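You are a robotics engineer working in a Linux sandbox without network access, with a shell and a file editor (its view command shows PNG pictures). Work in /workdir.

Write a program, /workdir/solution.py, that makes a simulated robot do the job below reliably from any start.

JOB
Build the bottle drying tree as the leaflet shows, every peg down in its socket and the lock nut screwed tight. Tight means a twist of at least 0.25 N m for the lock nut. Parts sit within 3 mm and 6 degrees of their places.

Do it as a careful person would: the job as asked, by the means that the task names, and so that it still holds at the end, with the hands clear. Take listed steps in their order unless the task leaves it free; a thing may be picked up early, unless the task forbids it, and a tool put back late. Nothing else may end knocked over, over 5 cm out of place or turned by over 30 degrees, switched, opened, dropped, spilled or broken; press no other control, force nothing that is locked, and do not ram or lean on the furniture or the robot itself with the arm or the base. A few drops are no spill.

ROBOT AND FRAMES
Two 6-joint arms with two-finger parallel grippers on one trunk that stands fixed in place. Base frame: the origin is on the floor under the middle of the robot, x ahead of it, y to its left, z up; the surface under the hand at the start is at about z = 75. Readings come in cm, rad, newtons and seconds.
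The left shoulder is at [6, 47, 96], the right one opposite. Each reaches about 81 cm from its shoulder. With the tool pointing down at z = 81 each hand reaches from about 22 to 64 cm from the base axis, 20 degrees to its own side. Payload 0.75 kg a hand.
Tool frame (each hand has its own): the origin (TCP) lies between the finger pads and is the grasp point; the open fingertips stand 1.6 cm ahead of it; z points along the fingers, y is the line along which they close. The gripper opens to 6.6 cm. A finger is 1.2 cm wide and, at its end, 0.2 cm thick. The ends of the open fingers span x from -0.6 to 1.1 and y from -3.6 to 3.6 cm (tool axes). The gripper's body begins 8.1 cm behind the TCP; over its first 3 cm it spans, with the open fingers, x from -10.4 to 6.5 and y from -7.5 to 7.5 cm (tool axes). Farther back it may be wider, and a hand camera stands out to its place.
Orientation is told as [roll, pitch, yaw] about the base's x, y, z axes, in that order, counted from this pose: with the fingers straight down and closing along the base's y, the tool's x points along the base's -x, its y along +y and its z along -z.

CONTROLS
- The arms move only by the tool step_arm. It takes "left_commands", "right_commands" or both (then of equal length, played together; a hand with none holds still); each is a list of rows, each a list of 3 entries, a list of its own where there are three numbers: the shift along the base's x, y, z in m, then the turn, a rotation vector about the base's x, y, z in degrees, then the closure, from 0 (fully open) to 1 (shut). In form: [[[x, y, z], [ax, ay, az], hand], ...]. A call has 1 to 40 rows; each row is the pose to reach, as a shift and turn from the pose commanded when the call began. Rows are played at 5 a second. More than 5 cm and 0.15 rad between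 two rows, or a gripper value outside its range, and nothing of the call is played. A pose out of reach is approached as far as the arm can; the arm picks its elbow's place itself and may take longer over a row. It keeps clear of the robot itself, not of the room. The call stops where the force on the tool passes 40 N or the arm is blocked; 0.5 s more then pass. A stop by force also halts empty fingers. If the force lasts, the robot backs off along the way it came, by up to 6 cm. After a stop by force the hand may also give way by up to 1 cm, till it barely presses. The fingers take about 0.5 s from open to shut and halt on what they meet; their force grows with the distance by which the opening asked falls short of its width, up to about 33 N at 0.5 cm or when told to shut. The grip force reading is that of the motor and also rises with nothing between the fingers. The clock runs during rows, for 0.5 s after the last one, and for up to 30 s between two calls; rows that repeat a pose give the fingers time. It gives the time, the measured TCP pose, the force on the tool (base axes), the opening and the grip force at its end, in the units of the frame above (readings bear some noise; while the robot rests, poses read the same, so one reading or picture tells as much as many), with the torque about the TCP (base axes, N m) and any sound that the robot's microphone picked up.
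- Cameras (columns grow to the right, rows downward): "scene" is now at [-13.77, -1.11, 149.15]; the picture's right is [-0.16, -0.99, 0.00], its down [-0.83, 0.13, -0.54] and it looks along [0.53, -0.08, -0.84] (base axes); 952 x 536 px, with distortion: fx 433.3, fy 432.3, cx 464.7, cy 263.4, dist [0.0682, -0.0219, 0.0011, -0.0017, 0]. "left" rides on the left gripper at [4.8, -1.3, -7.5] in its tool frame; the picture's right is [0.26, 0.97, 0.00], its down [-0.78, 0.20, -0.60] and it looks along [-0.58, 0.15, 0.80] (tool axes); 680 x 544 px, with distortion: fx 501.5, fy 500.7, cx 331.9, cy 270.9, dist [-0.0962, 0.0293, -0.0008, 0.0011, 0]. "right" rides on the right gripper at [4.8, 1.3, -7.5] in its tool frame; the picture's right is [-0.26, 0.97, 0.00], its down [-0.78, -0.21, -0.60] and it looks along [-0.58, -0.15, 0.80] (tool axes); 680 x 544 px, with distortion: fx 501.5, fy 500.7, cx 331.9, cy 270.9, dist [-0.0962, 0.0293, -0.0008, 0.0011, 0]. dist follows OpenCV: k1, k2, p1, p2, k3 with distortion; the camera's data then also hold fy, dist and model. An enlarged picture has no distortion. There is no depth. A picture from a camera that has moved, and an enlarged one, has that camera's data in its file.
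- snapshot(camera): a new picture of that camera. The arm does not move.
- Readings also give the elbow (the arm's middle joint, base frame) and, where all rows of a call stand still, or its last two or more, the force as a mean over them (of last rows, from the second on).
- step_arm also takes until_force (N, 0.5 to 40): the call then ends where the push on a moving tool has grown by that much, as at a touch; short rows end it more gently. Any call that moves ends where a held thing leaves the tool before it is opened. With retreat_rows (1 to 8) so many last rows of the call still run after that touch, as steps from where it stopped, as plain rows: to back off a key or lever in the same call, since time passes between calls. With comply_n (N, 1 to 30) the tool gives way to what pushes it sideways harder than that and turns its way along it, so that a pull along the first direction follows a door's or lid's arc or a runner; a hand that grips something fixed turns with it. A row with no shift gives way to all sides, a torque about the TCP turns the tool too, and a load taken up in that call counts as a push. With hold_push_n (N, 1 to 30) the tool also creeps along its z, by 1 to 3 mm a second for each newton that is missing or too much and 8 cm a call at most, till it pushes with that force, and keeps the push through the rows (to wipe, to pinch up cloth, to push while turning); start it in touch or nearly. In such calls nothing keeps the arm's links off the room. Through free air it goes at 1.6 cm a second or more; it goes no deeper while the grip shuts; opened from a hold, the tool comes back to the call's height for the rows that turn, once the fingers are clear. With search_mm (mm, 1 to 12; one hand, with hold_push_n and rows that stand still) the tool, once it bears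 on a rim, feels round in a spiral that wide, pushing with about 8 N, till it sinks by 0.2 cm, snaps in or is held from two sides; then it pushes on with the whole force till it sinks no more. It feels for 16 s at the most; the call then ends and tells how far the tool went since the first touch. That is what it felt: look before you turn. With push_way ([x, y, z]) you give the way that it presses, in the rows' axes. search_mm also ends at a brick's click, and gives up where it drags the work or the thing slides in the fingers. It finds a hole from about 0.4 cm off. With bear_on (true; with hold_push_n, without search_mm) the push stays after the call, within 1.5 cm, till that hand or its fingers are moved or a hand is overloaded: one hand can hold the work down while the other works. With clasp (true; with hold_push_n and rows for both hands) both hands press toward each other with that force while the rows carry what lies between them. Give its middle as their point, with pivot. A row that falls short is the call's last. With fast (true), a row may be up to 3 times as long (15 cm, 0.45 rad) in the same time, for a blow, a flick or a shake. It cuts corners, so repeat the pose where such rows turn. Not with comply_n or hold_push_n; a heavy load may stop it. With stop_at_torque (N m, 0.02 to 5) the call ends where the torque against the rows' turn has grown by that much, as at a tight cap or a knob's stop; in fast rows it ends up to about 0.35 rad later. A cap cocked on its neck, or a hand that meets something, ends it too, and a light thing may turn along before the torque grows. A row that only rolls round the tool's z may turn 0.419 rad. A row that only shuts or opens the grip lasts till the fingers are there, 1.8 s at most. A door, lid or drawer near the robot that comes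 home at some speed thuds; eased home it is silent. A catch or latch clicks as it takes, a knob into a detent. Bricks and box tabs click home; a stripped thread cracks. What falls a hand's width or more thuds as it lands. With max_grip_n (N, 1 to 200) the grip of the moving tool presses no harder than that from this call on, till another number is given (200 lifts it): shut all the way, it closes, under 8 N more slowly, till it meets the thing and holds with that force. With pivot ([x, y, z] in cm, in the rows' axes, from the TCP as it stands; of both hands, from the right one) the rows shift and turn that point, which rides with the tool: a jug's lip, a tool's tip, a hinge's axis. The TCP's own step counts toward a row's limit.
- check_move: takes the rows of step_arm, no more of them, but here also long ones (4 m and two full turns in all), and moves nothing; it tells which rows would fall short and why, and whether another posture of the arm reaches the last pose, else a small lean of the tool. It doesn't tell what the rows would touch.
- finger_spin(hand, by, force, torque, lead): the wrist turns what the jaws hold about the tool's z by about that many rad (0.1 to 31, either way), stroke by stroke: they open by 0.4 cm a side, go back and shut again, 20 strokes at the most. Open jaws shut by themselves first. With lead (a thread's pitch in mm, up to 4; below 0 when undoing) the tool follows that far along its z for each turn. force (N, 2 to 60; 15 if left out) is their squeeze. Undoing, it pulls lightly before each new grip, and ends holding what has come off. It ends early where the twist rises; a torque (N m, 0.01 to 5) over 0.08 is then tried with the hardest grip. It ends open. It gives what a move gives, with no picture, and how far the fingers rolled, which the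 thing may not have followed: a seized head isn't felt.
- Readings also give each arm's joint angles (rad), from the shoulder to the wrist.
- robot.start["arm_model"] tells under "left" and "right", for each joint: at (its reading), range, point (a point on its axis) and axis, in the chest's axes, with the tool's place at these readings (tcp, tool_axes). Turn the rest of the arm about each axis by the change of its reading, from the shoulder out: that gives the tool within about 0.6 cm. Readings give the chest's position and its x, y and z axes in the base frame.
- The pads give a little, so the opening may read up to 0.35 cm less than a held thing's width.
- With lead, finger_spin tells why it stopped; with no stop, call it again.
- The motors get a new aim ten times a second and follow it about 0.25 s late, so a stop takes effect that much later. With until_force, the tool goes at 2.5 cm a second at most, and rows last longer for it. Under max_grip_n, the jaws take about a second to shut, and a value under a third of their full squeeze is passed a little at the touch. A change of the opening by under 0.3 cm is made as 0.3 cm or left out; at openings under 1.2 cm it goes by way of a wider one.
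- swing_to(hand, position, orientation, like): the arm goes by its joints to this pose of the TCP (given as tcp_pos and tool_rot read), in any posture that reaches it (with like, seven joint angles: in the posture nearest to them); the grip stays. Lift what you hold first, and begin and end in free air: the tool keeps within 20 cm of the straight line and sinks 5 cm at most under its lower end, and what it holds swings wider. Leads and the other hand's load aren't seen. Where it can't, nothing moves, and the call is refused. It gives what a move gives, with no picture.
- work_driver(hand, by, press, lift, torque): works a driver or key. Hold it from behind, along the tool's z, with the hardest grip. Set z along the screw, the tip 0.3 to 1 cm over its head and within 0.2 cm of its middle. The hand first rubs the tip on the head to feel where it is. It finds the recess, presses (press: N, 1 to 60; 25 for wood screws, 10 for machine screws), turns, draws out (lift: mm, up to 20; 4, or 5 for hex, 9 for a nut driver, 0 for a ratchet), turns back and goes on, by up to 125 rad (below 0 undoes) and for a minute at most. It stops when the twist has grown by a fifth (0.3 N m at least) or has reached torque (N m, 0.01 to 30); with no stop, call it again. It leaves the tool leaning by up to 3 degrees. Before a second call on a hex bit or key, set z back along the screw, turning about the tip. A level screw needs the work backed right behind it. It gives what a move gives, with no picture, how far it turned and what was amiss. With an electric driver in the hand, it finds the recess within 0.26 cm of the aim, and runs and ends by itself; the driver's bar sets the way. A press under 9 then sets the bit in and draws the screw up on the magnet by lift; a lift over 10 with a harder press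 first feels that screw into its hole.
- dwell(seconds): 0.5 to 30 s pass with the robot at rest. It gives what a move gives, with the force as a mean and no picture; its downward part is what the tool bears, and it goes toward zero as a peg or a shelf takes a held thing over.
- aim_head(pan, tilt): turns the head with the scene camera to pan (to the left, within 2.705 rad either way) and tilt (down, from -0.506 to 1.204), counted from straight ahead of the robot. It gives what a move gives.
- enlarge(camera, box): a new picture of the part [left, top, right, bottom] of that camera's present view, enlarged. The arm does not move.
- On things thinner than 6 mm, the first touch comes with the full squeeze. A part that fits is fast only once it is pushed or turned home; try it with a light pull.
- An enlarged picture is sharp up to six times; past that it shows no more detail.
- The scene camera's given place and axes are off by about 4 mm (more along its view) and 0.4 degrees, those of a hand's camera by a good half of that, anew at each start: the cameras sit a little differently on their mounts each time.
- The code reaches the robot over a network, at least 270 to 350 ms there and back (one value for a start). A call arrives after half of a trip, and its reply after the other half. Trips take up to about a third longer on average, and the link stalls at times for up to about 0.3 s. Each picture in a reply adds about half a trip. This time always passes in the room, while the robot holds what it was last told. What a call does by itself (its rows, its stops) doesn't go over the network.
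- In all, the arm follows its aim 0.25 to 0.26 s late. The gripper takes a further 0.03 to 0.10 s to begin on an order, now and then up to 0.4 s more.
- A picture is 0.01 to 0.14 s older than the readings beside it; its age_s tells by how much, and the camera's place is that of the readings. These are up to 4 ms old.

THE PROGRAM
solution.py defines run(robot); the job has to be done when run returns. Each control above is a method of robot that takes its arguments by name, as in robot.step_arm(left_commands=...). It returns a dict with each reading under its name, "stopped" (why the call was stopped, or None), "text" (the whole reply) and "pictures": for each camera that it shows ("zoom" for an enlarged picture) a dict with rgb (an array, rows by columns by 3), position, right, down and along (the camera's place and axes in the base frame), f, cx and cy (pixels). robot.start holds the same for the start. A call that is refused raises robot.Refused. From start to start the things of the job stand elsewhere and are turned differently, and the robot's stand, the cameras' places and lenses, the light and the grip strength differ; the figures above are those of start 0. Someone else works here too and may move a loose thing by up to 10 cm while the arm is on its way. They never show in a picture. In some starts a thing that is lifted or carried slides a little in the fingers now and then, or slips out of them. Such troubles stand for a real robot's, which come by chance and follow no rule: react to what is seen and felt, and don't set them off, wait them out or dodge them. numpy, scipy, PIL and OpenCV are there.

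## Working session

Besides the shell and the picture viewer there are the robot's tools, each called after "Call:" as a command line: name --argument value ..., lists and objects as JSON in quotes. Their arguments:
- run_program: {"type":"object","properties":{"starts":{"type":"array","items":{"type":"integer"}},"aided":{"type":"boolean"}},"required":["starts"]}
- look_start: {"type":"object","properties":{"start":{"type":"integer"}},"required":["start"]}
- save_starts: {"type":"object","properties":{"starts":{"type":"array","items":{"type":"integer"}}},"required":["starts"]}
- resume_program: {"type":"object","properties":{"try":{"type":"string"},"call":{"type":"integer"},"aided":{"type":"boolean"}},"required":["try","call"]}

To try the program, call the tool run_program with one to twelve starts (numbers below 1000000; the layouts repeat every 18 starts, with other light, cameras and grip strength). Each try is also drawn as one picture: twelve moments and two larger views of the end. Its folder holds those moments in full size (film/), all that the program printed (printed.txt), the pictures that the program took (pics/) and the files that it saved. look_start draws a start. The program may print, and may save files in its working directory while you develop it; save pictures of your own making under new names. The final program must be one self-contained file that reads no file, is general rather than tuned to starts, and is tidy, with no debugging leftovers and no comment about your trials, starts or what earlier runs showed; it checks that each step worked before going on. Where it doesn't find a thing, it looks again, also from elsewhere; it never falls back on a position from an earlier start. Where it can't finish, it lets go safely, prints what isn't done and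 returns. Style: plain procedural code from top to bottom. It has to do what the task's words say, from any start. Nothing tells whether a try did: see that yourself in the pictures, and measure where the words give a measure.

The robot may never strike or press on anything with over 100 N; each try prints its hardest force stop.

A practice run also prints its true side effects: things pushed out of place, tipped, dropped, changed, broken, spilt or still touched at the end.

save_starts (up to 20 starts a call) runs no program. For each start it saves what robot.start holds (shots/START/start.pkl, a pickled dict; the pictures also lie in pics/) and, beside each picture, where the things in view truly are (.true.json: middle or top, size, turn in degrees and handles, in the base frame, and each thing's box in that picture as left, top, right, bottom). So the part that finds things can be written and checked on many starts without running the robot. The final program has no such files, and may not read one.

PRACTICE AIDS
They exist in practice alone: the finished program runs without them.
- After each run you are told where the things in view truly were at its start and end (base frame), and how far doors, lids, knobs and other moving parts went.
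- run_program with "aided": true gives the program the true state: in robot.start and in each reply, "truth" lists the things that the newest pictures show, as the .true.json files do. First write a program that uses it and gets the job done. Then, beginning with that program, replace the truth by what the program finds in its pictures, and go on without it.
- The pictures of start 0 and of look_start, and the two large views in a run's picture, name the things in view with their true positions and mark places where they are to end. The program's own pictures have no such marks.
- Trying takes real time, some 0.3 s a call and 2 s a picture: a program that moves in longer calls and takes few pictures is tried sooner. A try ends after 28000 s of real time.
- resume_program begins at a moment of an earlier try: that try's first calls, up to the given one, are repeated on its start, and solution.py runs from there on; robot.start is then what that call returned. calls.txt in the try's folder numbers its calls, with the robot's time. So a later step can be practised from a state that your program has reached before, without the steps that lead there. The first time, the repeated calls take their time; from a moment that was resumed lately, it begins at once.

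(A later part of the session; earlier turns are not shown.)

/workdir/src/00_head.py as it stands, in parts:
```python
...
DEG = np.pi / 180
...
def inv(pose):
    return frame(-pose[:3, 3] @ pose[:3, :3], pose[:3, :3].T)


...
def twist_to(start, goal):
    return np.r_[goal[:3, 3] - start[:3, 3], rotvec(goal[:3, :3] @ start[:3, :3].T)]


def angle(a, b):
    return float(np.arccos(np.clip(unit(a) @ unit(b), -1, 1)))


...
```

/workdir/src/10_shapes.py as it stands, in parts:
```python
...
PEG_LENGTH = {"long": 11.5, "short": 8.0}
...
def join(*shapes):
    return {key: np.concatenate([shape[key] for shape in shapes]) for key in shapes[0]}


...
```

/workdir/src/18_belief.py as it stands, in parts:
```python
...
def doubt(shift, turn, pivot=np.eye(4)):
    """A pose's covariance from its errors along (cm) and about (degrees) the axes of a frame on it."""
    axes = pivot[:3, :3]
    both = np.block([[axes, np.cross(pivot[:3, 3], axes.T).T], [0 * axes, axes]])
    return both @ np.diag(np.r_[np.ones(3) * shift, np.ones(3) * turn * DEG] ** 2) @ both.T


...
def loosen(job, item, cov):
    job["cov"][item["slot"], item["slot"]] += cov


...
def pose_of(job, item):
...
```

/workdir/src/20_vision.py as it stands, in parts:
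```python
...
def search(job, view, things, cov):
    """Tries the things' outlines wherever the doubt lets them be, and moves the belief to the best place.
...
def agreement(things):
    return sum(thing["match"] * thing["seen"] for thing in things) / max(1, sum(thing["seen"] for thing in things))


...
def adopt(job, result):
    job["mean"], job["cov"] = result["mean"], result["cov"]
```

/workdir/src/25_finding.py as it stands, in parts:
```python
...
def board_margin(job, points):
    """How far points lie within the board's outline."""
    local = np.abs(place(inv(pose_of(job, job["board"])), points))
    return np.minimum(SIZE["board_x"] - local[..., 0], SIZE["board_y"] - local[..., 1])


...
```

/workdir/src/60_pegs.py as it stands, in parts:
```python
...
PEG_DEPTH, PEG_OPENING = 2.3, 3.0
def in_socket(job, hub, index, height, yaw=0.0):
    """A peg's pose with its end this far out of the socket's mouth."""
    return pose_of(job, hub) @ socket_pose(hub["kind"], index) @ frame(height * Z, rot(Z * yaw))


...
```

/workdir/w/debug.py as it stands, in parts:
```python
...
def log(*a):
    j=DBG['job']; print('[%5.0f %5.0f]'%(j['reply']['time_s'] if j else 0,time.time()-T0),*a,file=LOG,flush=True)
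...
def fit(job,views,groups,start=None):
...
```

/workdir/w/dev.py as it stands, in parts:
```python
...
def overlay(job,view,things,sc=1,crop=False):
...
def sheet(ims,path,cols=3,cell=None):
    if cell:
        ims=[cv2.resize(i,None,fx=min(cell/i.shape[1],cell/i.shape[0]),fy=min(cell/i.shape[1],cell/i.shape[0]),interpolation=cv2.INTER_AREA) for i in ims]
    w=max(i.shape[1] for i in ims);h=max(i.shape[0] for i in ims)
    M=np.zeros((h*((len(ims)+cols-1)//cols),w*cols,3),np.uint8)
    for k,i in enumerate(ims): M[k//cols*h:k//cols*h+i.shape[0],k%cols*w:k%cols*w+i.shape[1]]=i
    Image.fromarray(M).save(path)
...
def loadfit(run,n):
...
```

```bash
cd /workdir; cat src/20_vision.py | sed -n '95,257p'
```

```text
def shown(job, view, thing):
    """The numbers of the thing's edge samples that the view shows; black doesn't show before the black arms."""
    points, pixels, _, depth, _ = outline(view, thing["shape"], pose_of(job, thing))
    keep, eye = np.flatnonzero(inside(view, pixels) & (depth > 2)), view["pose"][:3, 3]
    if COLOUR.get(thing["kind"]) == "black":
        inner = np.linalg.norm(thing["shape"]["edges"][keep, :2], axis=1) < 1.5
        keep = keep[inner & (thing["shape"]["edges"][keep, 6] == 0) | ~hidden(3 * points[keep] - 2 * eye, eye, view["screens"])]
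    return keep[~hidden(points[keep], eye, in_front(job, view, thing))] if len(keep) else keep


def pixel_pull(view, points, pixels, ways, depth):
    """How far each pixel goes along its way as its point is moved by a screw."""
    pull = np.c_[ways * view["focal"], -np.sum(ways * (pixels - view["centre"]), 1)] / depth[:, None]
    pull = pull @ view["pose"][:3, :3].T
    return np.c_[pull, np.cross(points, pull)]


def sample(image, pixels):
    pixels = pixels.astype(np.float32)
    return cv2.remap(image, pixels[..., 0], pixels[..., 1], cv2.INTER_LINEAR, borderMode=cv2.BORDER_REPLICATE)


def seek_edges(view, pixels, normals, spread):
    """For each sample: how far along its normal the likeliest edge lies, and how clear it is (0 to 1)."""
    half = int(2.5 * spread) + 3
    steps = np.arange(-half, half + 1.0)
    line = pixels[:, None] + steps[:, None] * normals[:, None]
    across = (normals[:, ::-1] * [1.5, -1.5])[:, None]
    middle, before, after = (sample(view["soft"], line + side * across) for side in (0, -1, 1))
    light = cv2.blur(middle.mean(2), (9, 1))[:, 1:-1] + 25
    profile = (middle + before + after) / 3
    slope = np.linalg.norm(profile[:, 2:] - profile[:, :-2], axis=2) / light
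    slant = np.linalg.norm(after - before, axis=2)[:, 1:-1] / light
    centre, left, right = slope[:, 1:-1], slope[:, :-2], slope[:, 2:]
    clear = np.clip(centre - 0.8 * slant[:, 1:-1] - 0.03, 0, None)
    clear = np.where((centre >= left) & (centre > right), clear / (clear + 0.1), 0)
    best = np.argmax(clear * np.exp(-0.5 * (steps[2:-2] / spread) ** 2), axis=1)
    at = np.arange(len(best)), best
    shift = 0.5 * (right[at] - left[at]) / np.maximum(2 * centre[at] - left[at] - right[at], 1e-6)
    return steps[2:-2][best] + np.clip(shift, -0.5, 0.5), clear[at]


def edge_maps(view):
    """For eight directions of an edge's normal, how much each pixel looks like such an edge; at half size."""
    if "maps" not in view:
        light = cv2.blur(view["soft"].mean(2), (9, 9))[..., None] + 25
        du, dv = (cv2.Sobel(view["soft"], -1, *order, scale=0.25) / light for order in ((1, 0), (0, 1)))
        uu, uv, vv = (du * du).sum(2), (du * dv).sum(2), (dv * dv).sum(2)
        maps = []
        for turn in np.arange(8) * np.pi / 8:
            c, s = np.float32(np.cos(turn)), np.float32(np.sin(turn))
            across = np.sqrt(np.maximum(c * c * uu + 2 * c * s * uv + s * s * vv, 0))
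            along = np.sqrt(np.maximum(uu + vv - across ** 2, 0))
            edge = (across - 1.5 * along).clip(-0.1, None) / (across + along + 0.15)
            maps.append(cv2.GaussianBlur(edge, (0, 0), 1.8)[::2, ::2])
        view["maps"] = np.array(maps)
    return view["maps"]


def follow(job, views):
    for view in views:
        view["pose"] = pose_of(job, view["camera"])


def search(job, view, things, cov):
    """Tries the things' outlines wherever the doubt lets them be, and moves the belief to the best place.

    Gives the score there and the doubt that is left."""
    samples = []
    for thing in things:
        points, pixels, normals, depth, length = outline(view, thing["shape"], pose_of(job, thing), shown(job, view, thing))
        motion = screws(job, thing) - screws(job, view["camera"])
        pulls = np.stack([pixel_pull(view, points, pixels, way + 0 * pixels, depth) @ motion for way in np.eye(2)], 1)
        samples.append((pixels, normals, length, pulls))
    pixels, normals, length, pulls = (np.concatenate(part) for part in zip(*samples))
    if len(pixels) < 8:
        return 0.0, cov
    few = np.searchsorted(np.cumsum(length), (np.arange(200) + 0.5) / 200 * length.sum())
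    pixels, normals, pulls = pixels[few], normals[few], pulls[few]
    spread = pulls @ np.linalg.cholesky(cov)
    common, own = spread.mean(0), spread - spread.mean(0)
    wander = common @ common.T + 4 * np.eye(2)
    reach = int(min(1.6 * np.sqrt(np.linalg.eigvalsh(wander)[1]), 70))
    bend = np.sqrt(np.mean(np.sum(np.einsum("nk,nkm->nm", normals, own) ** 2, 1)))
    draws = np.random.default_rng(0).normal(size=(int(min(1 + bend ** 3 / 4, 200)), own.shape[2]))
    draws[0] = 0
    shifts = 2 * np.stack(np.mgrid[-reach:reach + 1, -reach:reach + 1][::-1], -1)
    odds = np.float32(-0.004 * np.einsum("vui,ij,vuj->vu", shifts, np.linalg.inv(wander), shifts))
    maps = np.pad(edge_maps(view), ((0, 0), (reach, reach), (reach, reach)))
    bins = np.round(np.arctan2(normals[:, 1], normals[:, 0]) * 8 / np.pi).astype(int) % 8
    best, gaps = -1.0, None
    for draw in draws:
        bent, scores = pixels + own @ draw, np.zeros_like(odds)
        seen = inside(view, bent, 1)
        for (u, v), way in zip(np.round(bent[seen] / 2).astype(int), bins[seen]):
            scores += maps[way, v:v + 2 * reach + 1, u:u + 2 * reach + 1]
        scores = scores / len(bins) + odds
        if scores.max() > best:
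            best, gaps = float(scores.max()), bent - pixels + shifts.reshape(-1, 2)[scores.argmax()]
    rows = np.einsum("nk,nkm->nm", normals, pulls) / 20
    gain = np.linalg.solve(rows @ cov @ rows.T + np.eye(len(rows)), rows @ cov).T
    job["mean"] = job["mean"] + gain @ np.sum(gaps * normals, 1) / 20
    cov = cov - gain @ rows @ cov
    return best, (cov + cov.T) / 2


def refine(job, views, things, prior):
    """Draws the things' edges onto the nearest ones in the views; gives the doubt that is left.

    Each thing gets its "seen", the length of its edges in view, and its "match", the share of them that were met."""
    stiff = np.linalg.inv(job["cov"])
    for turn, spread in enumerate((5, 4, 3, 2, 1.5, 1.2)):
        follow(job, views)
        if turn % 3 == 0:
            pairs = [(view, thing, keep) for view in views for thing in things for keep in [shown(job, view, thing)] if len(keep)]
        terms = []
        for view, thing, keep in pairs:
            points, pixels, normals, depth, length = outline(view, thing["shape"], pose_of(job, thing), keep)
            terms.append((screws(job, thing) - screws(job, view["camera"]), pixel_pull(view, points, pixels, normals, depth),
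                          length, *seek_edges(view, pixels, normals, spread)))
        step = np.zeros(len(prior))
        for _ in range(4):
            total, pull = stiff.copy(), stiff @ (prior - job["mean"])
            for motion, rows, length, gap, clear in terms:
                miss = (gap - rows @ (motion @ step)) / (0.6 * spread)
                trust = clear * np.minimum(length / 15, 1) / (1 + miss ** 2) ** 2 / (0.6 * spread) ** 2
                total += motion.T @ (rows.T @ (rows * trust[:, None])) @ motion
                pull += motion.T @ (rows.T @ (gap * trust))
            step = np.linalg.solve(total, pull)
        job["mean"] = job["mean"] + step
    for thing in things:
        mine = [term[2:] for term, pair in zip(terms, pairs) if pair[1] is thing]
        thing["seen"] = sum(length.sum() for length, _, _ in mine)
        met = sum(length @ (np.minimum(clear * 2, 1) * (np.abs(gap) < 1.8)) for length, gap, clear in mine)
        thing["match"] = met / max(thing["seen"], 1)
    cov = np.linalg.inv(total)
    return (cov + cov.T) / 2


def agreement(things):
    return sum(thing["match"] * thing["seen"] for thing in things) / max(1, sum(thing["seen"] for thing in things))


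def fit(job, views, groups, start=None):
    """Finds the belief under which the edges of the things meet those in the views.

    The groups of things are searched for one after the other. The filter stays as it is till the result is adopted."""
    prior, cov = job["mean"], job["cov"]
    job["mean"] = prior if start is None else start
    for view in views:
        for group in groups:
            follow(job, views)
            cov = search(job, view, group, cov)[1]
    cov = refine(job, views, [thing for group in groups for thing in group], prior)
    mean, job["mean"] = job["mean"], prior
    follow(job, views)
    return {"mean": mean, "cov": cov, "surprise": (mean - prior) @ np.linalg.solve(job["cov"], mean - prior)}


def adopt(job, result):
    job["mean"], job["cov"] = result["mean"], result["cov"]
```

```bash
cd /workdir; cp -r src bak/src_f; cat w/dev.py w/rf.py; for s in 0 1 2 3 4 5 6 8 9 10 12 13; do echo "== $s"; grep -B3 -E "TROUBLE" runs/026_start$s/log.txt | grep -E "fit [0-9]+|TROUBLE" | cut -c1-130 | awk '/TROUBLE/{print last; print; n++; if(n>=3) exit} {last=$0}' | sed -e 's/surprise/s/' ; done 2>/dev/null | cut -c1-140
```

```text
import glob,json,pickle,sys,time,os
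from PIL import Image
for _f in sorted(glob.glob('/workdir/src/[0-9]*.py')): exec(compile(open(_f).read(),_f,'exec'))
np.set_printoptions(precision=2,suppress=True,linewidth=200)
def loadpic(path):
    path=path[:-4] if path.endswith('.png') else path
    d=json.load(open(path+'.json')); d['rgb']=np.array(Image.open(path+'.png').convert('RGB')); return d
class Fake:
    def __init__(s,n): s.start=pickle.load(open(f'/workdir/shots/{n%18}/start.pkl','rb'))
def survey_job(run,n):
    job=new_job(Fake(n)); fs=sorted(glob.glob(f'/workdir/runs/{run}_start{n}/pics/*.png'))[3:]
    for h,arm in job['arms'].items(): arm['read']=backward(h,frame([28,-58*SIDE[h],108],tool_axes(-0.4*SIDE[h],0)))
    P=[loadpic(f) for f in fs[:4]]; cam=job['cameras']['scene']; cam['anchor']=told_pose(P[0])
    V=[make_view(job,cam,p) for p in P]; job['overview']=V[0]
    return job,V
def truth(n): return json.load(open(f'/workdir/shots/{n%18}/pics/000_scene.true.json'))['things']
def overlay(job,view,things,sc=1,crop=False):
    follow(job,[view])
    im=cv2.resize(view['rgb'],None,fx=sc,fy=sc,interpolation=cv2.INTER_CUBIC); allp=[]
    for t in things:
        k=shown(job,view,t)
        if len(k)==0: continue
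        P,uv,n,d,l=outline(view,t['shape'],pose_of(job,t),k); gap,cl=seek_edges(view,uv,n,1.2); allp.append(uv)
        for (u,v),g,c in zip(uv,gap,cl):
            cv2.circle(im,(int((u+.5)*sc*16-8),int((v+.5)*sc*16-8)),18,(0,255,0) if abs(g)<1.8 and c>.25 else (0,200,255),-1,cv2.LINE_AA,4)
    if crop and allp:
        a=np.vstack(allp)*sc; lo=np.maximum(a.min(0)-25,0).astype(int); hi=(a.max(0)+25).astype(int); im=im[lo[1]:hi[1],lo[0]:hi[0]]
    return im
def sheet(ims,path,cols=3,cell=None):
    if cell:
        ims=[cv2.resize(i,None,fx=min(cell/i.shape[1],cell/i.shape[0]),fy=min(cell/i.shape[1],cell/i.shape[0]),interpolation=cv2.INTER_AREA) for i in ims]
    w=max(i.shape[1] for i in ims);h=max(i.shape[0] for i in ims)
    M=np.zeros((h*((len(ims)+cols-1)//cols),w*cols,3),np.uint8)
    for k,i in enumerate(ims): M[k//cols*h:k//cols*h+i.shape[0],k%cols*w:k%cols*w+i.shape[1]]=i
    Image.fromarray(M).save(path)
POST={0:(47,-10.4),2:(57,-5.4),6:(57,-5.4),3:(47,-15.4),16:(47,-15.4),8:(52,-5.4),11:(52,-5.4),17:(52,-5.4),9:(47,-.4),12:(52,-.4)}
def post(n): return np.array([*POST.get(n%18,(47,-5.4)),76.2])
def loadfit(run,n):
    job,views,groups=pickle.load(open(f'/workdir/runs/{run}/f{n:03d}.pkl','rb'))
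    job.setdefault('all',job['things'])
    for t in job['all']: t['shape']=SHAPES[t['kind']]; t.setdefault('placed',False); t.setdefault('lost',False)
    for v in views:
        if v['rgb'].ndim<3: v['rgb']=cv2.imdecode(v['rgb'],1)
        v['soft']=cv2.GaussianBlur(v['rgb'].astype(np.float32),(0,0),0.9)
    return job,views,groups
# rf.py run n [n..] : replay fits; overlay before/after
exec(open('w/dev.py').read())
ims=[]; both=os.environ.get('BOTH'); crop=bool(os.environ.get('CROP'))
for n in sys.argv[2:]:
    job,views,groups=loadfit(sys.argv[1],int(n)); T=[t for g in groups for t in g]
    if both: ims+=[overlay(job,v,T,crop=crop) for v in views]
    t0=time.time(); r=fit(job,views,groups); adopt(job,r); print(n,'%.1fs'%(time.time()-t0),'surprise %.1f'%r['surprise'],' '.join('%s %.2f/%d'%(t['kind'],t['match'],t['seen']) for t in T if t['seen']>150))
    ims+=[overlay(job,v,T,crop=crop) for v in views]
sheet(ims,'w/a.png',int(os.environ.get('COLS',2)),int(os.environ.get('CELL',700)))
== 0
== 1
[ 1310  3312] fit 74 s 0.9 cam 0.04,0.09 | ring 0.05/903 red 0.88/1280
[ 1316  3322] TROUBLE Trouble('the spacer ring is not where it was')
[ 1316  3322] TROUBLE Trouble('the spacer ring is not where it was')
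[ 1855  4836] TROUBLE Trouble('the right arm was stopped: stopped in row 25 (right hand): the held thing left the tool; the comman
[ 2058  5497] fit 113 s 10.5 cam 0.13,0.23 0.04,0.10 | base 0.49/689 ring 0.35/351 red 0.18/2192 red 0.58/499 green 0.41/14
[ 2058  5497] TROUBLE Trouble('the short peg is not seen at its place')
== 2

[  356   886] TROUBLE Trouble('the right arm was stopped: stopped in row 9 (right hand): the force on the tool passed its limit at
[  356   886] TROUBLE Trouble('the right arm was stopped: stopped in row 9 (right hand): the force on the tool passed its limit at
[  411  1000] TROUBLE Trouble('the right arm was stopped: stopped in row 9 (right hand): the force on the tool passed its limit at
[  411  1000] TROUBLE Trouble('the right arm was stopped: stopped in row 9 (right hand): the force on the tool passed its limit at
[  462  1089] TROUBLE Trouble('the right arm was stopped: stopped in row 7 (right hand): the force on the tool passed its limit at
== 3
[ 3280 10139] fit 158 s 13.8 cam 0.00,0.00 0.04,0.05 | base 0.04/419 d0.64,2.0 nut 0.10/2432 d0.67,2.0 red 0.11/1198 d0.65,
[ 3280 10139] TROUBLE Trouble('the lock nut is not seen on the stud')
[ 3366 10444] fit 161 s 4.0 cam 0.04,0.07 0.03,0.07 | base 0.04/423 d0.11,6.4 nut 0.10/2273 d0.12,6.4 red 0.08/1638 d0.11,6
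[ 3366 10444] TROUBLE Trouble('the lock nut is not seen on the stud')
[ 3454 10742] fit 164 s 11.3 cam 0.06,0.15 0.05,0.13 | base 0.02/449 d0.56,0.2 nut 0.15/2386 d0.57,0.4 red 0.13/1643 d0.56,
[ 3454 10742] TROUBLE Trouble('the lock nut is not seen on the stud')
== 4

[  161   373] TROUBLE Trouble('the spacer ring does not go over the post')
== 5

[  181   430] TROUBLE Trouble('the spacer ring does not go over the post')
[  600  1423] fit 35 s 4.9 cam 0.04,0.13 0.02,0.04 | base 0.80/5066 nut 0.90/367 ring 0.99/276 red 0.82/2188 long 0.89/202 
[  600  1423] TROUBLE Trouble('the peg is not seen in its socket')
[  600  1423] TROUBLE Trouble('the peg is not seen in its socket')
[ 2128  5518] TROUBLE Trouble('the right arm was stopped: stopped in row 10 (right hand): the held thing left the tool; the comman
== 6
[  166   397] fit 12 s 0.7 cam 0.02,0.01 | ring 0.87/396 red 0.06/2046 green 0.60/429
[  172   408] TROUBLE Trouble('the red hub is not where it was')
[  172   408] TROUBLE Trouble('the red hub is not where it was')
[  716  1749] TROUBLE Trouble('the right arm was stopped: stopped in row 7 (right hand): the force on the tool passed its limit at
[  716  1749] TROUBLE Trouble('the right arm was stopped: stopped in row 7 (right hand): the force on the tool passed its limit at
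[  771  1847] TROUBLE Trouble('the right arm was stopped: stopped in row 5 (right hand): the force on the tool passed its limit at
== 8
[   79   174] fit 8 s 7.8 cam 0.11,0.33 | base 0.77/1500 d0.21,0.0 ring 0.90/284 d0.23,0.1 ring 0.14/786 d0.44,0.6 red 0.82
[   88   191] TROUBLE Trouble('the spacer ring is not where it was')
[  120   257] fit 10 s 8.3 cam 0.10,0.25 | base 0.79/1488 d0.19,0.1 ring 0.86/281 d0.20,0.1 ring 0.23/789 d0.23,0.1 red 0.8
[  129   273] TROUBLE Trouble('the spacer ring is not where it was')
[  161   334] fit 12 s 7.7 cam 0.11,0.23 | base 0.83/1498 d0.17,0.1 ring 0.87/281 d0.18,0.1 ring 0.29/799 d0.24,0.1 red 0.8
[  170   349] TROUBLE Trouble('the spacer ring is not where it was')
== 9
[ 1169  2805] fit 63 s 2.8 cam 0.03,0.06 0.02,0.02 | base 0.85/2673 nut 0.81/480 ring 0.95/318 red 0.63/1260 red 0.85/928 g
[ 1169  2805] TROUBLE Trouble('the peg is not seen in its socket')
[ 2706  7038] fit 136 s 18.9 cam 0.05,0.08 0.00,0.00 | base 0.61/500 d0.80,2.9 nut 0.69/1677 d0.80,2.9 red 0.21/522 d0.80,2
[ 2706  7038] TROUBLE Trouble('the lock nut is not seen on the stud')
[ 2794  7256] fit 139 s 31.2 cam 0.11,0.11 0.07,0.17 | base 0.51/457 d1.00,2.6 nut 0.27/2088 d1.00,2.6 red 0.20/436 d1.00,2
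[ 2794  7256] TROUBLE Trouble('the lock nut is not seen on the stud')
== 10
[ 2419  6538] fit 122 s 10.6 cam 0.15,0.39 | base 0.72/1836 nut 0.13/1059 ring 0.95/183 red 0.86/518 green 0.80/496 long 0.
[ 2429  6554] TROUBLE Trouble('the lock nut is not where it was')
[ 2952  8133] fit 146 s 32.8 cam 0.00,0.00 0.01,0.06 | base 0.64/369 d1.06,7.3 nut 0.78/2266 d1.06,7.3 red 0.24/382 d1.05,7
[ 2952  8133] TROUBLE Trouble('the lock nut is not seen on the stud')
[ 3030  8583] fit 152 s 22.2 cam 0.06,0.21 0.15,0.19 | base 0.47/506 d0.53,5.6 nut 0.80/1912 d0.67,5.8 red 0.20/505 d0.55,5
[ 3030  8583] TROUBLE Trouble('the lock nut is not seen on the stud')
== 12
[ 2519  6794] fit 131 s 6.6 cam 0.07,0.11 0.00,0.01 | base 0.23/547 d0.35,5.1 nut 0.16/2077 d0.36,5.1 red 0.15/548 d0.35,5.
[ 2519  6794] TROUBLE Trouble('the lock nut is not seen on the stud')
[ 2519  6794] TROUBLE Trouble('the lock nut is not seen on the stud')
[ 2592  7010] TROUBLE Trouble('the left arm was stopped: stopped in row 25 (left hand): the held thing left the tool; the commande
[ 2592  7010] TROUBLE Trouble('the left arm was stopped: stopped in row 25 (left hand): the held thing left the tool; the commande
[ 2664  7203] TROUBLE Trouble('the left arm was stopped: stopped in row 19 (left hand): the held thing left the tool; the commande
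== 13
[  148   365] fit 12 s 1.1 cam 0.01,0.02 | red 0.06/1953 d0.19,0.9 green 0.19/281
[  154   378] TROUBLE Trouble('the red hub is not where it was')
[  857  2118] fit 55 s 9.1 cam 0.03,0.07 0.03,0.04 0.01,0.01 | base 0.81/6887 nut 0.84/837 ring 0.99/230 ring 0.74/934 red 
[  857  2118] TROUBLE Trouble('no green hub is found within reach')
[  857  2118] TROUBLE Trouble('no green hub is found within reach')
[  968  2335] TROUBLE Trouble('no green hub is found within reach')
```

```bash
cd /workdir; export OMP_NUM_THREADS=1; cat > w/t1.py <<'E'
exec(open('w/dev.py').read())
ims=[]
for run,n,kind in (('026_start8',8,'ring'),('026_start8',12,'ring'),('026_start6',54,'ring'),('026_start5',35,'long'),('026_start9',63,'long')):
    job,views,groups=loadfit(run,n); T=[t for g in groups for t in g]
    r=fit(job,views,groups); t=min((t for t in T if t['kind']==kind and t['seen']>400),key=lambda t:t['match']); P=pose_of(job,t)
    print(run,n,'first',t['match'].round(2),P[:3,3],angle(P[:3,2],Z)/DEG,'margin',board_margin(job,P[:3,3]))
    ims.append(overlay(job,views[0],[t],2,True))
    loosen(job,t,doubt([.4,.4,.4],5) if kind=='ring' else doubt([.05,.05,.5],[4,4,.01]))
    r=None
    for k in range(3):
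        r=fit(job,views,groups,r and r['mean']); m=job['mean']; job['mean']=r['mean']; d=twist_to(P,pose_of(job,t)); job['mean']=m
        print('   ',t['match'].round(2),round(agreement(T),2),round(r['surprise']),d[:3],d[3:]/DEG)
    adopt(job,r); ims.append(overlay(job,views[0],[t],2,True))
sheet(ims,'w/a.png',4,330)
E
python3 w/t1.py; for s in 4 5; do grep -E "PLAN_SL|LOOK_AT|PRESS|SLIP_ON|TROUB" runs/026_start$s/log.txt | head -22 | cut -c1-150; done
```

```text
026_start8 8 first 0.14 [ 43.03 -45.6   75.3 ] 0.8429010042985104 margin -2.3034635140998745
    0.57 0.75 9 [ 0.08 -0.25 -0.31] [-1.6  -0.31  0.3 ]
    0.76 0.79 9 [ 0.03 -0.35 -0.16] [ 1.29 -1.15 -0.87]
    0.76 0.79 9 [ 0.03 -0.36 -0.16] [ 1.29 -1.15 -0.79]
026_start8 12 first 0.28 [ 43.08 -45.63  75.23] 1.0530579527810484 margin -2.342285873418774
    0.55 0.75 7 [ 0.04 -0.23 -0.25] [-1.54 -0.76  0.43]
    0.75 0.79 7 [-0.02 -0.34 -0.1 ] [ 1.19 -1.33 -1.21]
    0.75 0.79 7 [-0.02 -0.35 -0.1 ] [ 1.19 -1.34 -1.22]
026_start6 54 first 0.32 [ 51.55 -45.34  75.39] 17.980978248092573 margin -1.8962082157856486
    0.39 0.39 1 [-0.3   0.04 -0.33] [-0.42 -1.49 -1.41]
    0.61 0.61 5 [-0.3  -0.11 -0.45] [-8.93 -2.94  2.18]
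    0.93 0.93 12 [-0.32 -0.17 -0.47] [-15.74   0.55  -1.82]
026_start5 35 first 0.32 [43.99 -1.18 81.01] 35.01418743449017 margin 15.36416521201975
    0.27 0.78 4 [ 0.07 -0.07 -0.09] [-0.5   3.91 -2.47]
    0.27 0.78 4 [ 0.07 -0.07 -0.09] [-0.51  3.91 -2.47]
    0.27 0.78 4 [ 0.07 -0.08 -0.09] [-0.51  3.91 -2.47]
026_start9 63 first 0.37 [42.29  3.14 87.8 ] 35.06723107793208 margin 13.505969674709483
    0.42 0.77 3 [-0.   -0.06  0.01] [-1.13  0.81 -0.09]
    0.39 0.77 3 [-0.01 -0.06  0.01] [-1.12  0.81 -0.08]
    0.4 0.77 3 [-0.   -0.06  0.01] [-1.12  0.82 -0.08]
[   70   145] PLAN_SLEEVE ring [ 52.2  -42.87  76.05] az 86 tilt 60 down [-0.73  0.    2.15] cpu 0.9
[   95   206] LOOK_AT_HELD ring 0.88 pads [ 0.08  0.04  1.31  9.66 59.39] rel [-17.49 -12.57  19.12 -23.14   8.55  42.97] cpu 0.6
[  107   238] LOOK_AT_HELD ring 0.83 pads [ 0.17  0.06  1.33 10.53 59.73] rel [-0.23  0.22 24.16  0.79 -0.49  0.2 ] cpu 0.5
[  116   254] PRESS [ 0.13  0.05 21.64 -0.5  -0.11  0.15] F [1.6, 3.6, 8.1] cpu 0.0
[  120   267] PRESS [-0.06  0.12 21.29 -0.36  0.46  0.58] F [0.2, 4.0, 12.8] cpu 0.0
[  122   272] SLIP_ON False cpu 0.1
[  127   292] LOOK_AT_HELD ring 0.83 pads [ 0.17  0.07  1.26 10.24 63.91] rel [-0.2   0.1  24.49  4.19  0.8   0.11] cpu 0.5
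[  135   307] PRESS [ 0.   -0.05 21.56 -0.1  -0.01 -0.01] F [-3.3, -2.9, 6.2] cpu 0.0
[  139   320] PRESS [-0.06  0.03 20.78 -0.02  0.43  0.2 ] F [0.2, 2.4, 10.5] cpu 0.0
[  142   330] PRESS [-0.04  0.09 20.63 -0.84 -0.06  0.43] F [-3.9, 0.9, 14.4] cpu 0.0
[  142   330] SLIP_ON False cpu 0.1
[  161   373] TROUBLE Trouble('the spacer ring does not go over the post')
[  187   420] PLAN_SLEEVE ring [ 51.82 -44.2   75.74] az -100 tilt 60 down [-0.93  4.71  2.15] cpu 0.8
[  220   496] LOOK_AT_HELD ring 0.87 pads [  0.08  -0.02   1.33 179.5   58.03] rel [-17.53 -12.64  18.87 -21.73   8.16 -29.17] cpu 0.5
[  227   517] LOOK_AT_HELD ring 0.84 pads [  0.15  -0.05   1.35 179.13  58.87] rel [ 0.25 -0.04 24.28 -0.71  0.98 -0.91] cpu 0.6
[  236   538] PRESS [-0.03  0.08 21.06  0.22  0.13  0.45] F [2.6, 1.3, 4.5] cpu 0.0
[  240   550] PRESS [-0.06  0.02 20.15  0.78  0.49  0.06] F [2.1, 5.3, 5.1] cpu 0.0
[  243   562] PRESS [-0.03  0.02 18.46  0.4   0.51  0.19] F [3.6, 2.6, 4.4] cpu 0.0
[  243   562] SLIP_ON True cpu 0.1
[  260   614] PLAN_SLEEVE red [ 53.83 -25.27  76.13] az -46 tilt 40 down [-2.56  1.57  8.8 ] cpu 0.1
[  285   675] LOOK_AT_HELD red 0.79 pads [  0.13  -0.03   3.79 -38.99  39.86] rel [-0.12  0.06 23.94  0.41 -0.19 -6.04] cpu 0.6
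[  292   691] PRESS [-0.07  0.   21.08  0.1   0.04 -0.1 ] F [2.2, 2.9, 6.0] cpu 0.0
[   88   202] PLAN_SLEEVE ring [ 30.05 -20.88  76.05] az 146 tilt 55 down [-1.41  4.71  5.56] cpu 0.7
[  113   257] LOOK_AT_HELD ring 0.80 pads [-0.06 -0.05  1.44 99.59 56.1 ] rel [-17.8  -12.42  18.75 -24.01  10.4  -43.85] cpu 0.6
[  125   285] LOOK_AT_HELD ring 0.82 pads [-0.06  0.09  1.42 99.66 54.56] rel [-0.35  0.21 24.36 -1.3  -0.57  0.45] cpu 0.5
[  135   302] PRESS [-0.04  0.17 21.55 -0.33  0.14  0.29] F [1.3, 3.2, 10.3] cpu 0.0
[  139   316] PRESS [-0.1   0.13 21.31 -0.22  0.19  0.27] F [-0.2, 4.0, 13.7] cpu 0.0
[  140   321] SLIP_ON False cpu 0.1
[  146   341] LOOK_AT_HELD ring 0.90 pads [-0.06  0.15  1.26 98.86 54.97] rel [ 0.04 -0.05 24.58  0.02  0.69  0.18] cpu 0.5
[  152   351] PRESS [ 0.06  0.07 21.72 -0.58 -0.24 -0.23] F [1.6, 3.5, 11.1] cpu 0.0
[  156   366] PRESS [-0.04  0.08 20.79  0.23  0.44 -0.06] F [-0.1, -1.4, 9.5] cpu 0.0
[  159   379] PRESS [ 0.03  0.11 20.62 -0.7  -0.09  0.06] F [-4.3, 2.3, 18.6] cpu 0.0
[  159   379] SLIP_ON False cpu 0.1
[  181   430] TROUBLE Trouble('the spacer ring does not go over the post')
[  210   488] PLAN_SLEEVE ring [ 30.21 -21.28  76.08] az 129 tilt 55 down [-1.42  0.    5.56] cpu 0.8
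[  236   554] LOOK_AT_HELD ring 0.80 pads [-0.07 -0.09  1.39 77.55 55.74] rel [-17.73 -12.63  18.83 -23.99   8.91 -13.79] cpu 0.6
[  243   576] LOOK_AT_HELD ring 0.74 pads [-0.06 -0.07  1.41 77.53 54.14] rel [ 0.14 -0.04 24.53 -0.49 -1.62 -0.83] cpu 0.6
[  252   594] PRESS [-0.1  -0.02 21.28 -0.14  0.2   0.3 ] F [0.8, -1.5, 7.6] cpu 0.0
[  256   609] PRESS [-0.11 -0.08 20.03  0.88  0.97  0.05] F [2.4, 0.6, 5.7] cpu 0.0
[  259   621] PRESS [-0.06 -0.09 18.6   0.37  0.47  0.46] F [4.7, -0.2, 7.3] cpu 0.0
[  259   621] SLIP_ON True cpu 0.1
[  276   671] PLAN_SLEEVE red [ 39.3  -35.97  76.13] az -44 tilt 40 down [-2.46  1.57  8.8 ] cpu 0.1
[  302   725] LOOK_AT_HELD red 0.79 pads [  0.13  -0.04   3.85 -44.32  40.28] rel [-0.16  0.03 24.14  0.37 -0.23  0.  ] cpu 0.6
[  308   735] PRESS [-0.07 -0.05 21.06  0.28  0.08  0.09] F [2.5, 1.9, 6.3] cpu 0.0
```

View /workdir/w/a.png

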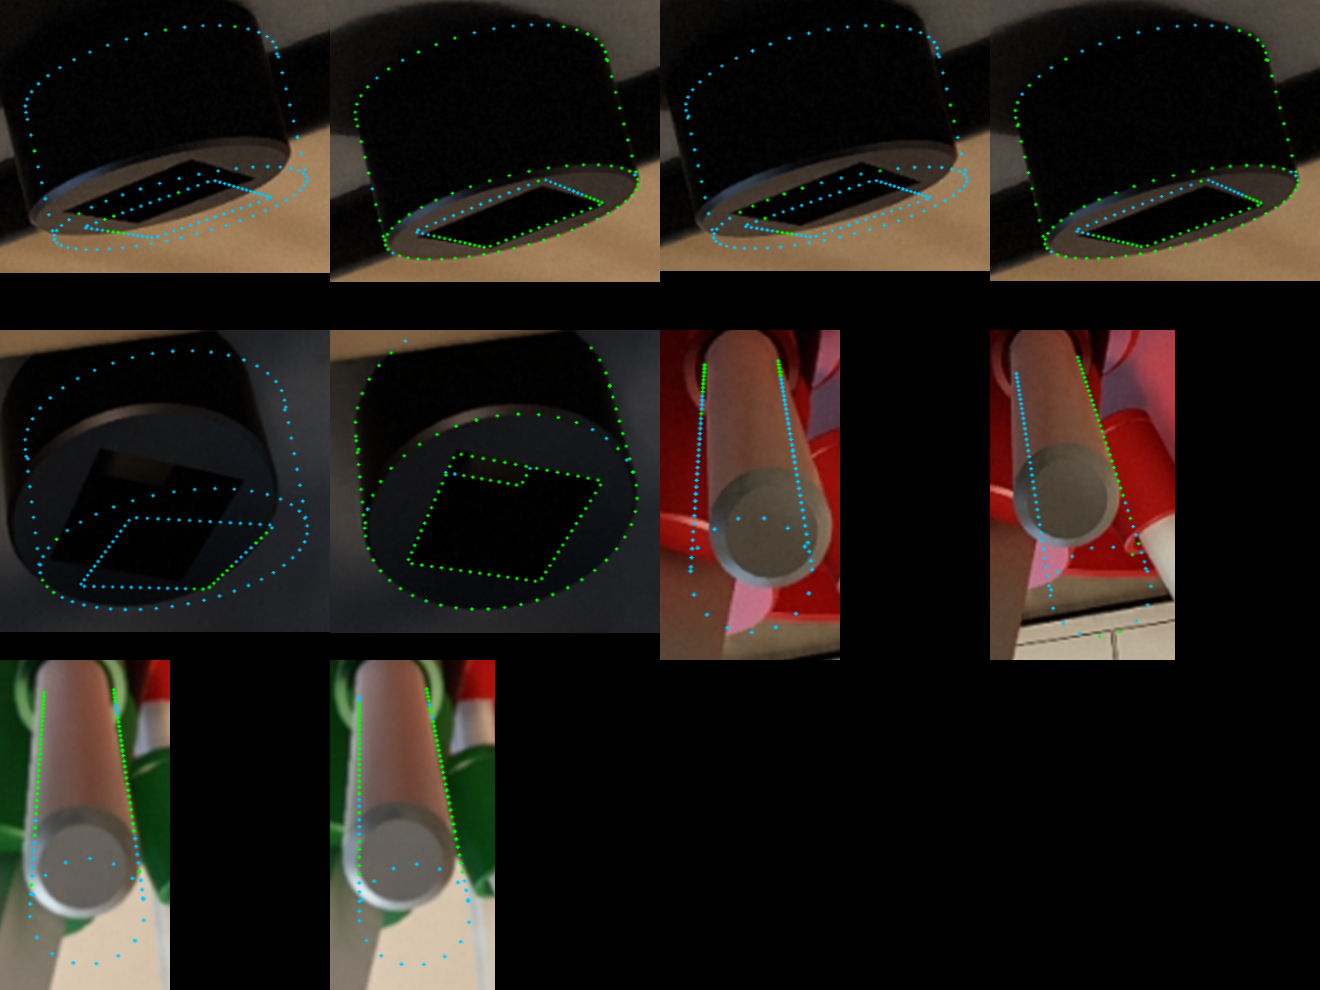

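```bash
cd /workdir; export OMP_NUM_THREADS=1; cat > w/t2.py <<'E'
exec(open('w/dev.py').read())
import re
for s in sys.argv[1:]:
    run='026_start'+s; L=open(f'runs/{run}/log.txt').read().split('\n'); ns=[]; last=None
    for l in L:
        m=re.search(r'\] fit (\d+) ',l)
        if m: last=int(m[1])
        if 'SEAT_PEG' in l or 'not seen in its socket' in l: ns.append(last)
    for n in ns:
        out=[]
        for mode in (0,1,2):
            job,views,groups=loadfit(run,n); T=[t for g in groups for t in g]
            pegs=[t for t in T if t['kind'] in PEG_LENGTH and not t['placed'] and t['parent']['kind'] in('red','green')]
            if len(pegs)!=1: break
            t=pegs[0]
            if mode: groups=[[x for x in g if x is not t] for g in groups]+[[t]]
            if mode==2: loosen(job,t,doubt([.05,.05,0],[3,3,0]))
            r=fit(job,views,groups)
            if t['match']<0.5: r=fit(job,views,groups,r['mean'])
            adopt(job,r); P=inv(in_socket(job,t['parent'],t['socket'],-PEG_DEPTH))@pose_of(job,t)
            out.append('%.2f z%5.2f t%4.1f,%4.1f'%(t['match'],P[2,3],*(P[:2,2]/DEG)))
        print(s,n,t['kind'],' | '.join(out),flush=True)
E
python3 w/t2.py 5 0 > w/o1.txt & python3 w/t2.py 9 3 > w/o2.txt; wait; cat w/o1.txt w/o2.txt
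```

```text
5 27 long 0.90 z 0.06 t 2.4,-0.3 | 0.90 z 0.06 t 2.4,-0.3 | 0.90 z 0.05 t 2.6,-0.3
5 35 long 0.32 z 0.11 t-0.7,-2.2 | 0.89 z-0.08 t 2.8, 0.0 | 0.87 z-0.04 t 3.0, 0.1
5 44 long 0.64 z-0.45 t 2.0,-0.1 | 0.86 z 0.08 t 2.3,-0.1 | 0.89 z 0.01 t 2.8, 0.0
5 50 long 0.75 z-0.28 t 2.1,-0.2 | 0.89 z 0.06 t 2.2,-0.2 | 0.92 z 0.01 t 2.6,-0.2
5 63 long 0.68 z 0.21 t 1.9,-0.5 | 0.89 z-0.14 t 2.3,-0.4 | 0.90 z-0.13 t 2.5,-0.4
5 71 long 0.90 z 0.02 t 2.5,-0.5 | 0.89 z 0.03 t 2.5,-0.5 | 0.89 z 0.02 t 2.6,-0.4
5 79 long 0.92 z-0.01 t 2.6,-0.2 | 0.92 z-0.01 t 2.6,-0.2 | 0.92 z-0.02 t 2.8,-0.2
5 87 long 0.92 z-0.01 t 2.3,-0.4 | 0.92 z-0.01 t 2.3,-0.4 | 0.92 z-0.01 t 2.5,-0.4
5 100 short 0.92 z-0.20 t 1.9,-0.1 | 0.92 z-0.20 t 1.9,-0.1 | 0.93 z-0.17 t 2.1,-0.1
5 108 short 0.67 z 0.15 t 1.8,-0.5 | 0.93 z-0.17 t 2.4,-0.3 | 0.95 z-0.16 t 2.6,-0.3
5 131 short 0.92 z-0.15 t 1.8,-0.2 | 0.92 z-0.15 t 1.8,-0.2 | 0.91 z-0.13 t 2.0,-0.2
5 141 short 0.76 z 0.11 t 1.5,-0.1 | 0.90 z-0.30 t 1.9, 0.0 | 0.89 z-0.26 t 2.2, 0.2
0 20 long 0.89 z-0.02 t 2.5,-0.2 | 0.89 z-0.02 t 2.5,-0.2 | 0.89 z-0.01 t 2.7,-0.2
0 30 long 0.89 z-0.09 t 2.5, 0.4 | 0.89 z-0.09 t 2.5, 0.4 | 0.88 z-0.08 t 2.7, 0.4
0 36 long 0.90 z-0.05 t 2.6, 0.1 | 0.88 z-0.05 t 2.6, 0.1 | 0.89 z-0.03 t 2.8, 0.1
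0 42 long 0.78 z-0.08 t 2.6,-0.2 | 0.93 z-0.13 t 2.5,-0.2 | 0.92 z-0.10 t 2.8,-0.1
0 55 long 0.34 z 0.13 t 1.6, 0.0 | 0.84 z-0.05 t 2.8, 0.1 | 0.85 z-0.00 t 2.9, 0.2
0 63 long 0.75 z-0.13 t 2.0, 0.2 | 0.75 z-0.13 t 2.0, 0.2 | 0.75 z-0.13 t 2.0, 0.1
0 69 long 0.82 z-0.10 t 2.6,-0.2 | 0.83 z-0.09 t 2.6,-0.2 | 0.83 z-0.08 t 2.8,-0.1
0 75 long 0.81 z-0.09 t 2.1, 1.1 | 0.81 z-0.09 t 2.1, 1.1 | 0.81 z-0.10 t 2.2, 1.1
0 88 short 0.96 z-0.07 t 2.0, 0.6 | 0.97 z-0.07 t 2.0, 0.6 | 0.97 z-0.06 t 2.0, 0.6
0 96 short 0.94 z-0.07 t 2.4,-0.1 | 0.95 z-0.09 t 2.4,-0.1 | 0.94 z-0.08 t 2.4,-0.1
0 104 short 0.73 z 0.02 t 1.9,-1.4 | 0.96 z-0.12 t 1.7,-1.6 | 0.96 z-0.12 t 1.8,-1.6
0 110 short 0.72 z-0.11 t 1.8,-0.2 | 0.93 z-0.14 t 1.8,-0.2 | 0.93 z-0.13 t 1.9,-0.2
9 20 long 0.87 z-0.09 t 2.7, 0.5 | 0.87 z-0.09 t 2.7, 0.5 | 0.88 z-0.07 t 2.9, 0.5
9 26 long 0.74 z 0.16 t 2.5, 0.3 | 0.89 z-0.06 t 2.5, 0.3 | 0.88 z-0.05 t 2.6, 0.3
9 32 long 0.92 z-0.03 t 2.6, 0.0 | 0.92 z-0.03 t 2.6, 0.0 | 0.93 z-0.05 t 2.8, 0.2
9 38 long 0.62 z-0.31 t 1.5, 0.1 | 0.89 z-0.05 t 2.2, 0.2 | 0.89 z-0.07 t 2.6, 0.2
9 51 long 0.54 z 0.13 t 1.6, 0.5 | 0.78 z-0.03 t 2.3, 0.6 | 0.79 z-0.02 t 2.4, 0.5
9 57 long 0.73 z-0.44 t 2.1,-0.1 | 0.82 z-0.10 t 2.4,-0.1 | 0.83 z 0.02 t 2.7, 0.1
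9 63 long 0.38 z 0.07 t-0.4,-0.3 | 0.91 z-0.09 t 2.5, 0.3 | 0.91 z-0.07 t 2.7, 0.2
9 76 long 0.67 z-0.01 t 2.4,-0.4 | 0.82 z-0.03 t 2.5,-0.4 | 0.83 z-0.01 t 2.8,-0.3
9 89 short 0.90 z-0.07 t 1.6,-0.5 | 0.90 z-0.07 t 1.6,-0.5 | 0.91 z-0.12 t 2.0,-0.3
9 97 short 0.95 z-0.08 t 2.5,-0.5 | 0.95 z-0.08 t 2.5,-0.5 | 0.94 z-0.07 t 2.6,-0.4
9 107 short 0.66 z 0.03 t 1.5,-0.5 | 0.88 z-0.16 t 2.4,-0.3 | 0.91 z-0.14 t 2.6,-0.3
9 113 short 0.93 z-0.19 t 1.9,-0.4 | 0.90 z-0.19 t 1.8,-0.4 | 0.92 z-0.16 t 2.1,-0.4
3 20 long 0.83 z 0.08 t 1.5,-0.2 | 0.82 z 0.08 t 1.5,-0.2 | 0.86 z 0.01 t 1.9,-0.1
3 28 long 0.82 z 0.01 t 2.8, 0.5 | 0.87 z-0.07 t 2.6, 0.5 | 0.84 z 0.05 t 3.0, 0.4
3 34 long 0.92 z-0.10 t 2.7,-0.7 | 0.92 z-0.10 t 2.7,-0.7 | 0.87 z-0.03 t 3.0,-0.5
3 42 long 0.68 z 0.24 t 2.4,-0.0 | 0.83 z-0.14 t 2.5,-0.1 | 0.84 z-0.11 t 2.8,-0.0
3 57 long 0.78 z-0.17 t 2.2,-0.7 | 0.78 z-0.16 t 2.2,-0.7 | 0.77 z-0.16 t 2.4,-0.7
3 63 long 0.69 z 0.05 t 2.0, 0.1 | 0.79 z-0.15 t 1.9, 0.0 | 0.80 z-0.13 t 2.1, 0.1
3 73 long 0.66 z 0.17 t 2.0,-0.3 | 0.79 z-0.16 t 2.1,-0.3 | 0.78 z-0.16 t 2.3,-0.3
3 83 long 0.90 z-0.01 t 2.1,-0.3 | 0.90 z-0.01 t 2.1,-0.3 | 0.90 z-0.01 t 2.3,-0.2
3 96 short 0.91 z-0.09 t 1.9, 1.6 | 0.91 z-0.09 t 1.9, 1.6 | 0.92 z-0.08 t 2.0, 1.5
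3 104 short 0.92 z-0.20 t 1.7,-0.4 | 0.92 z-0.21 t 1.7,-0.4 | 0.90 z-0.17 t 1.9,-0.4
3 112 short 0.95 z-0.17 t 1.7,-0.4 | 0.93 z-0.17 t 1.7,-0.4 | 0.94 z-0.15 t 1.9,-0.4
3 120 short 0.87 z-0.23 t 2.0, 0.2 | 0.87 z-0.23 t 2.0, 0.2 | 0.91 z-0.19 t 2.1, 0.3
```

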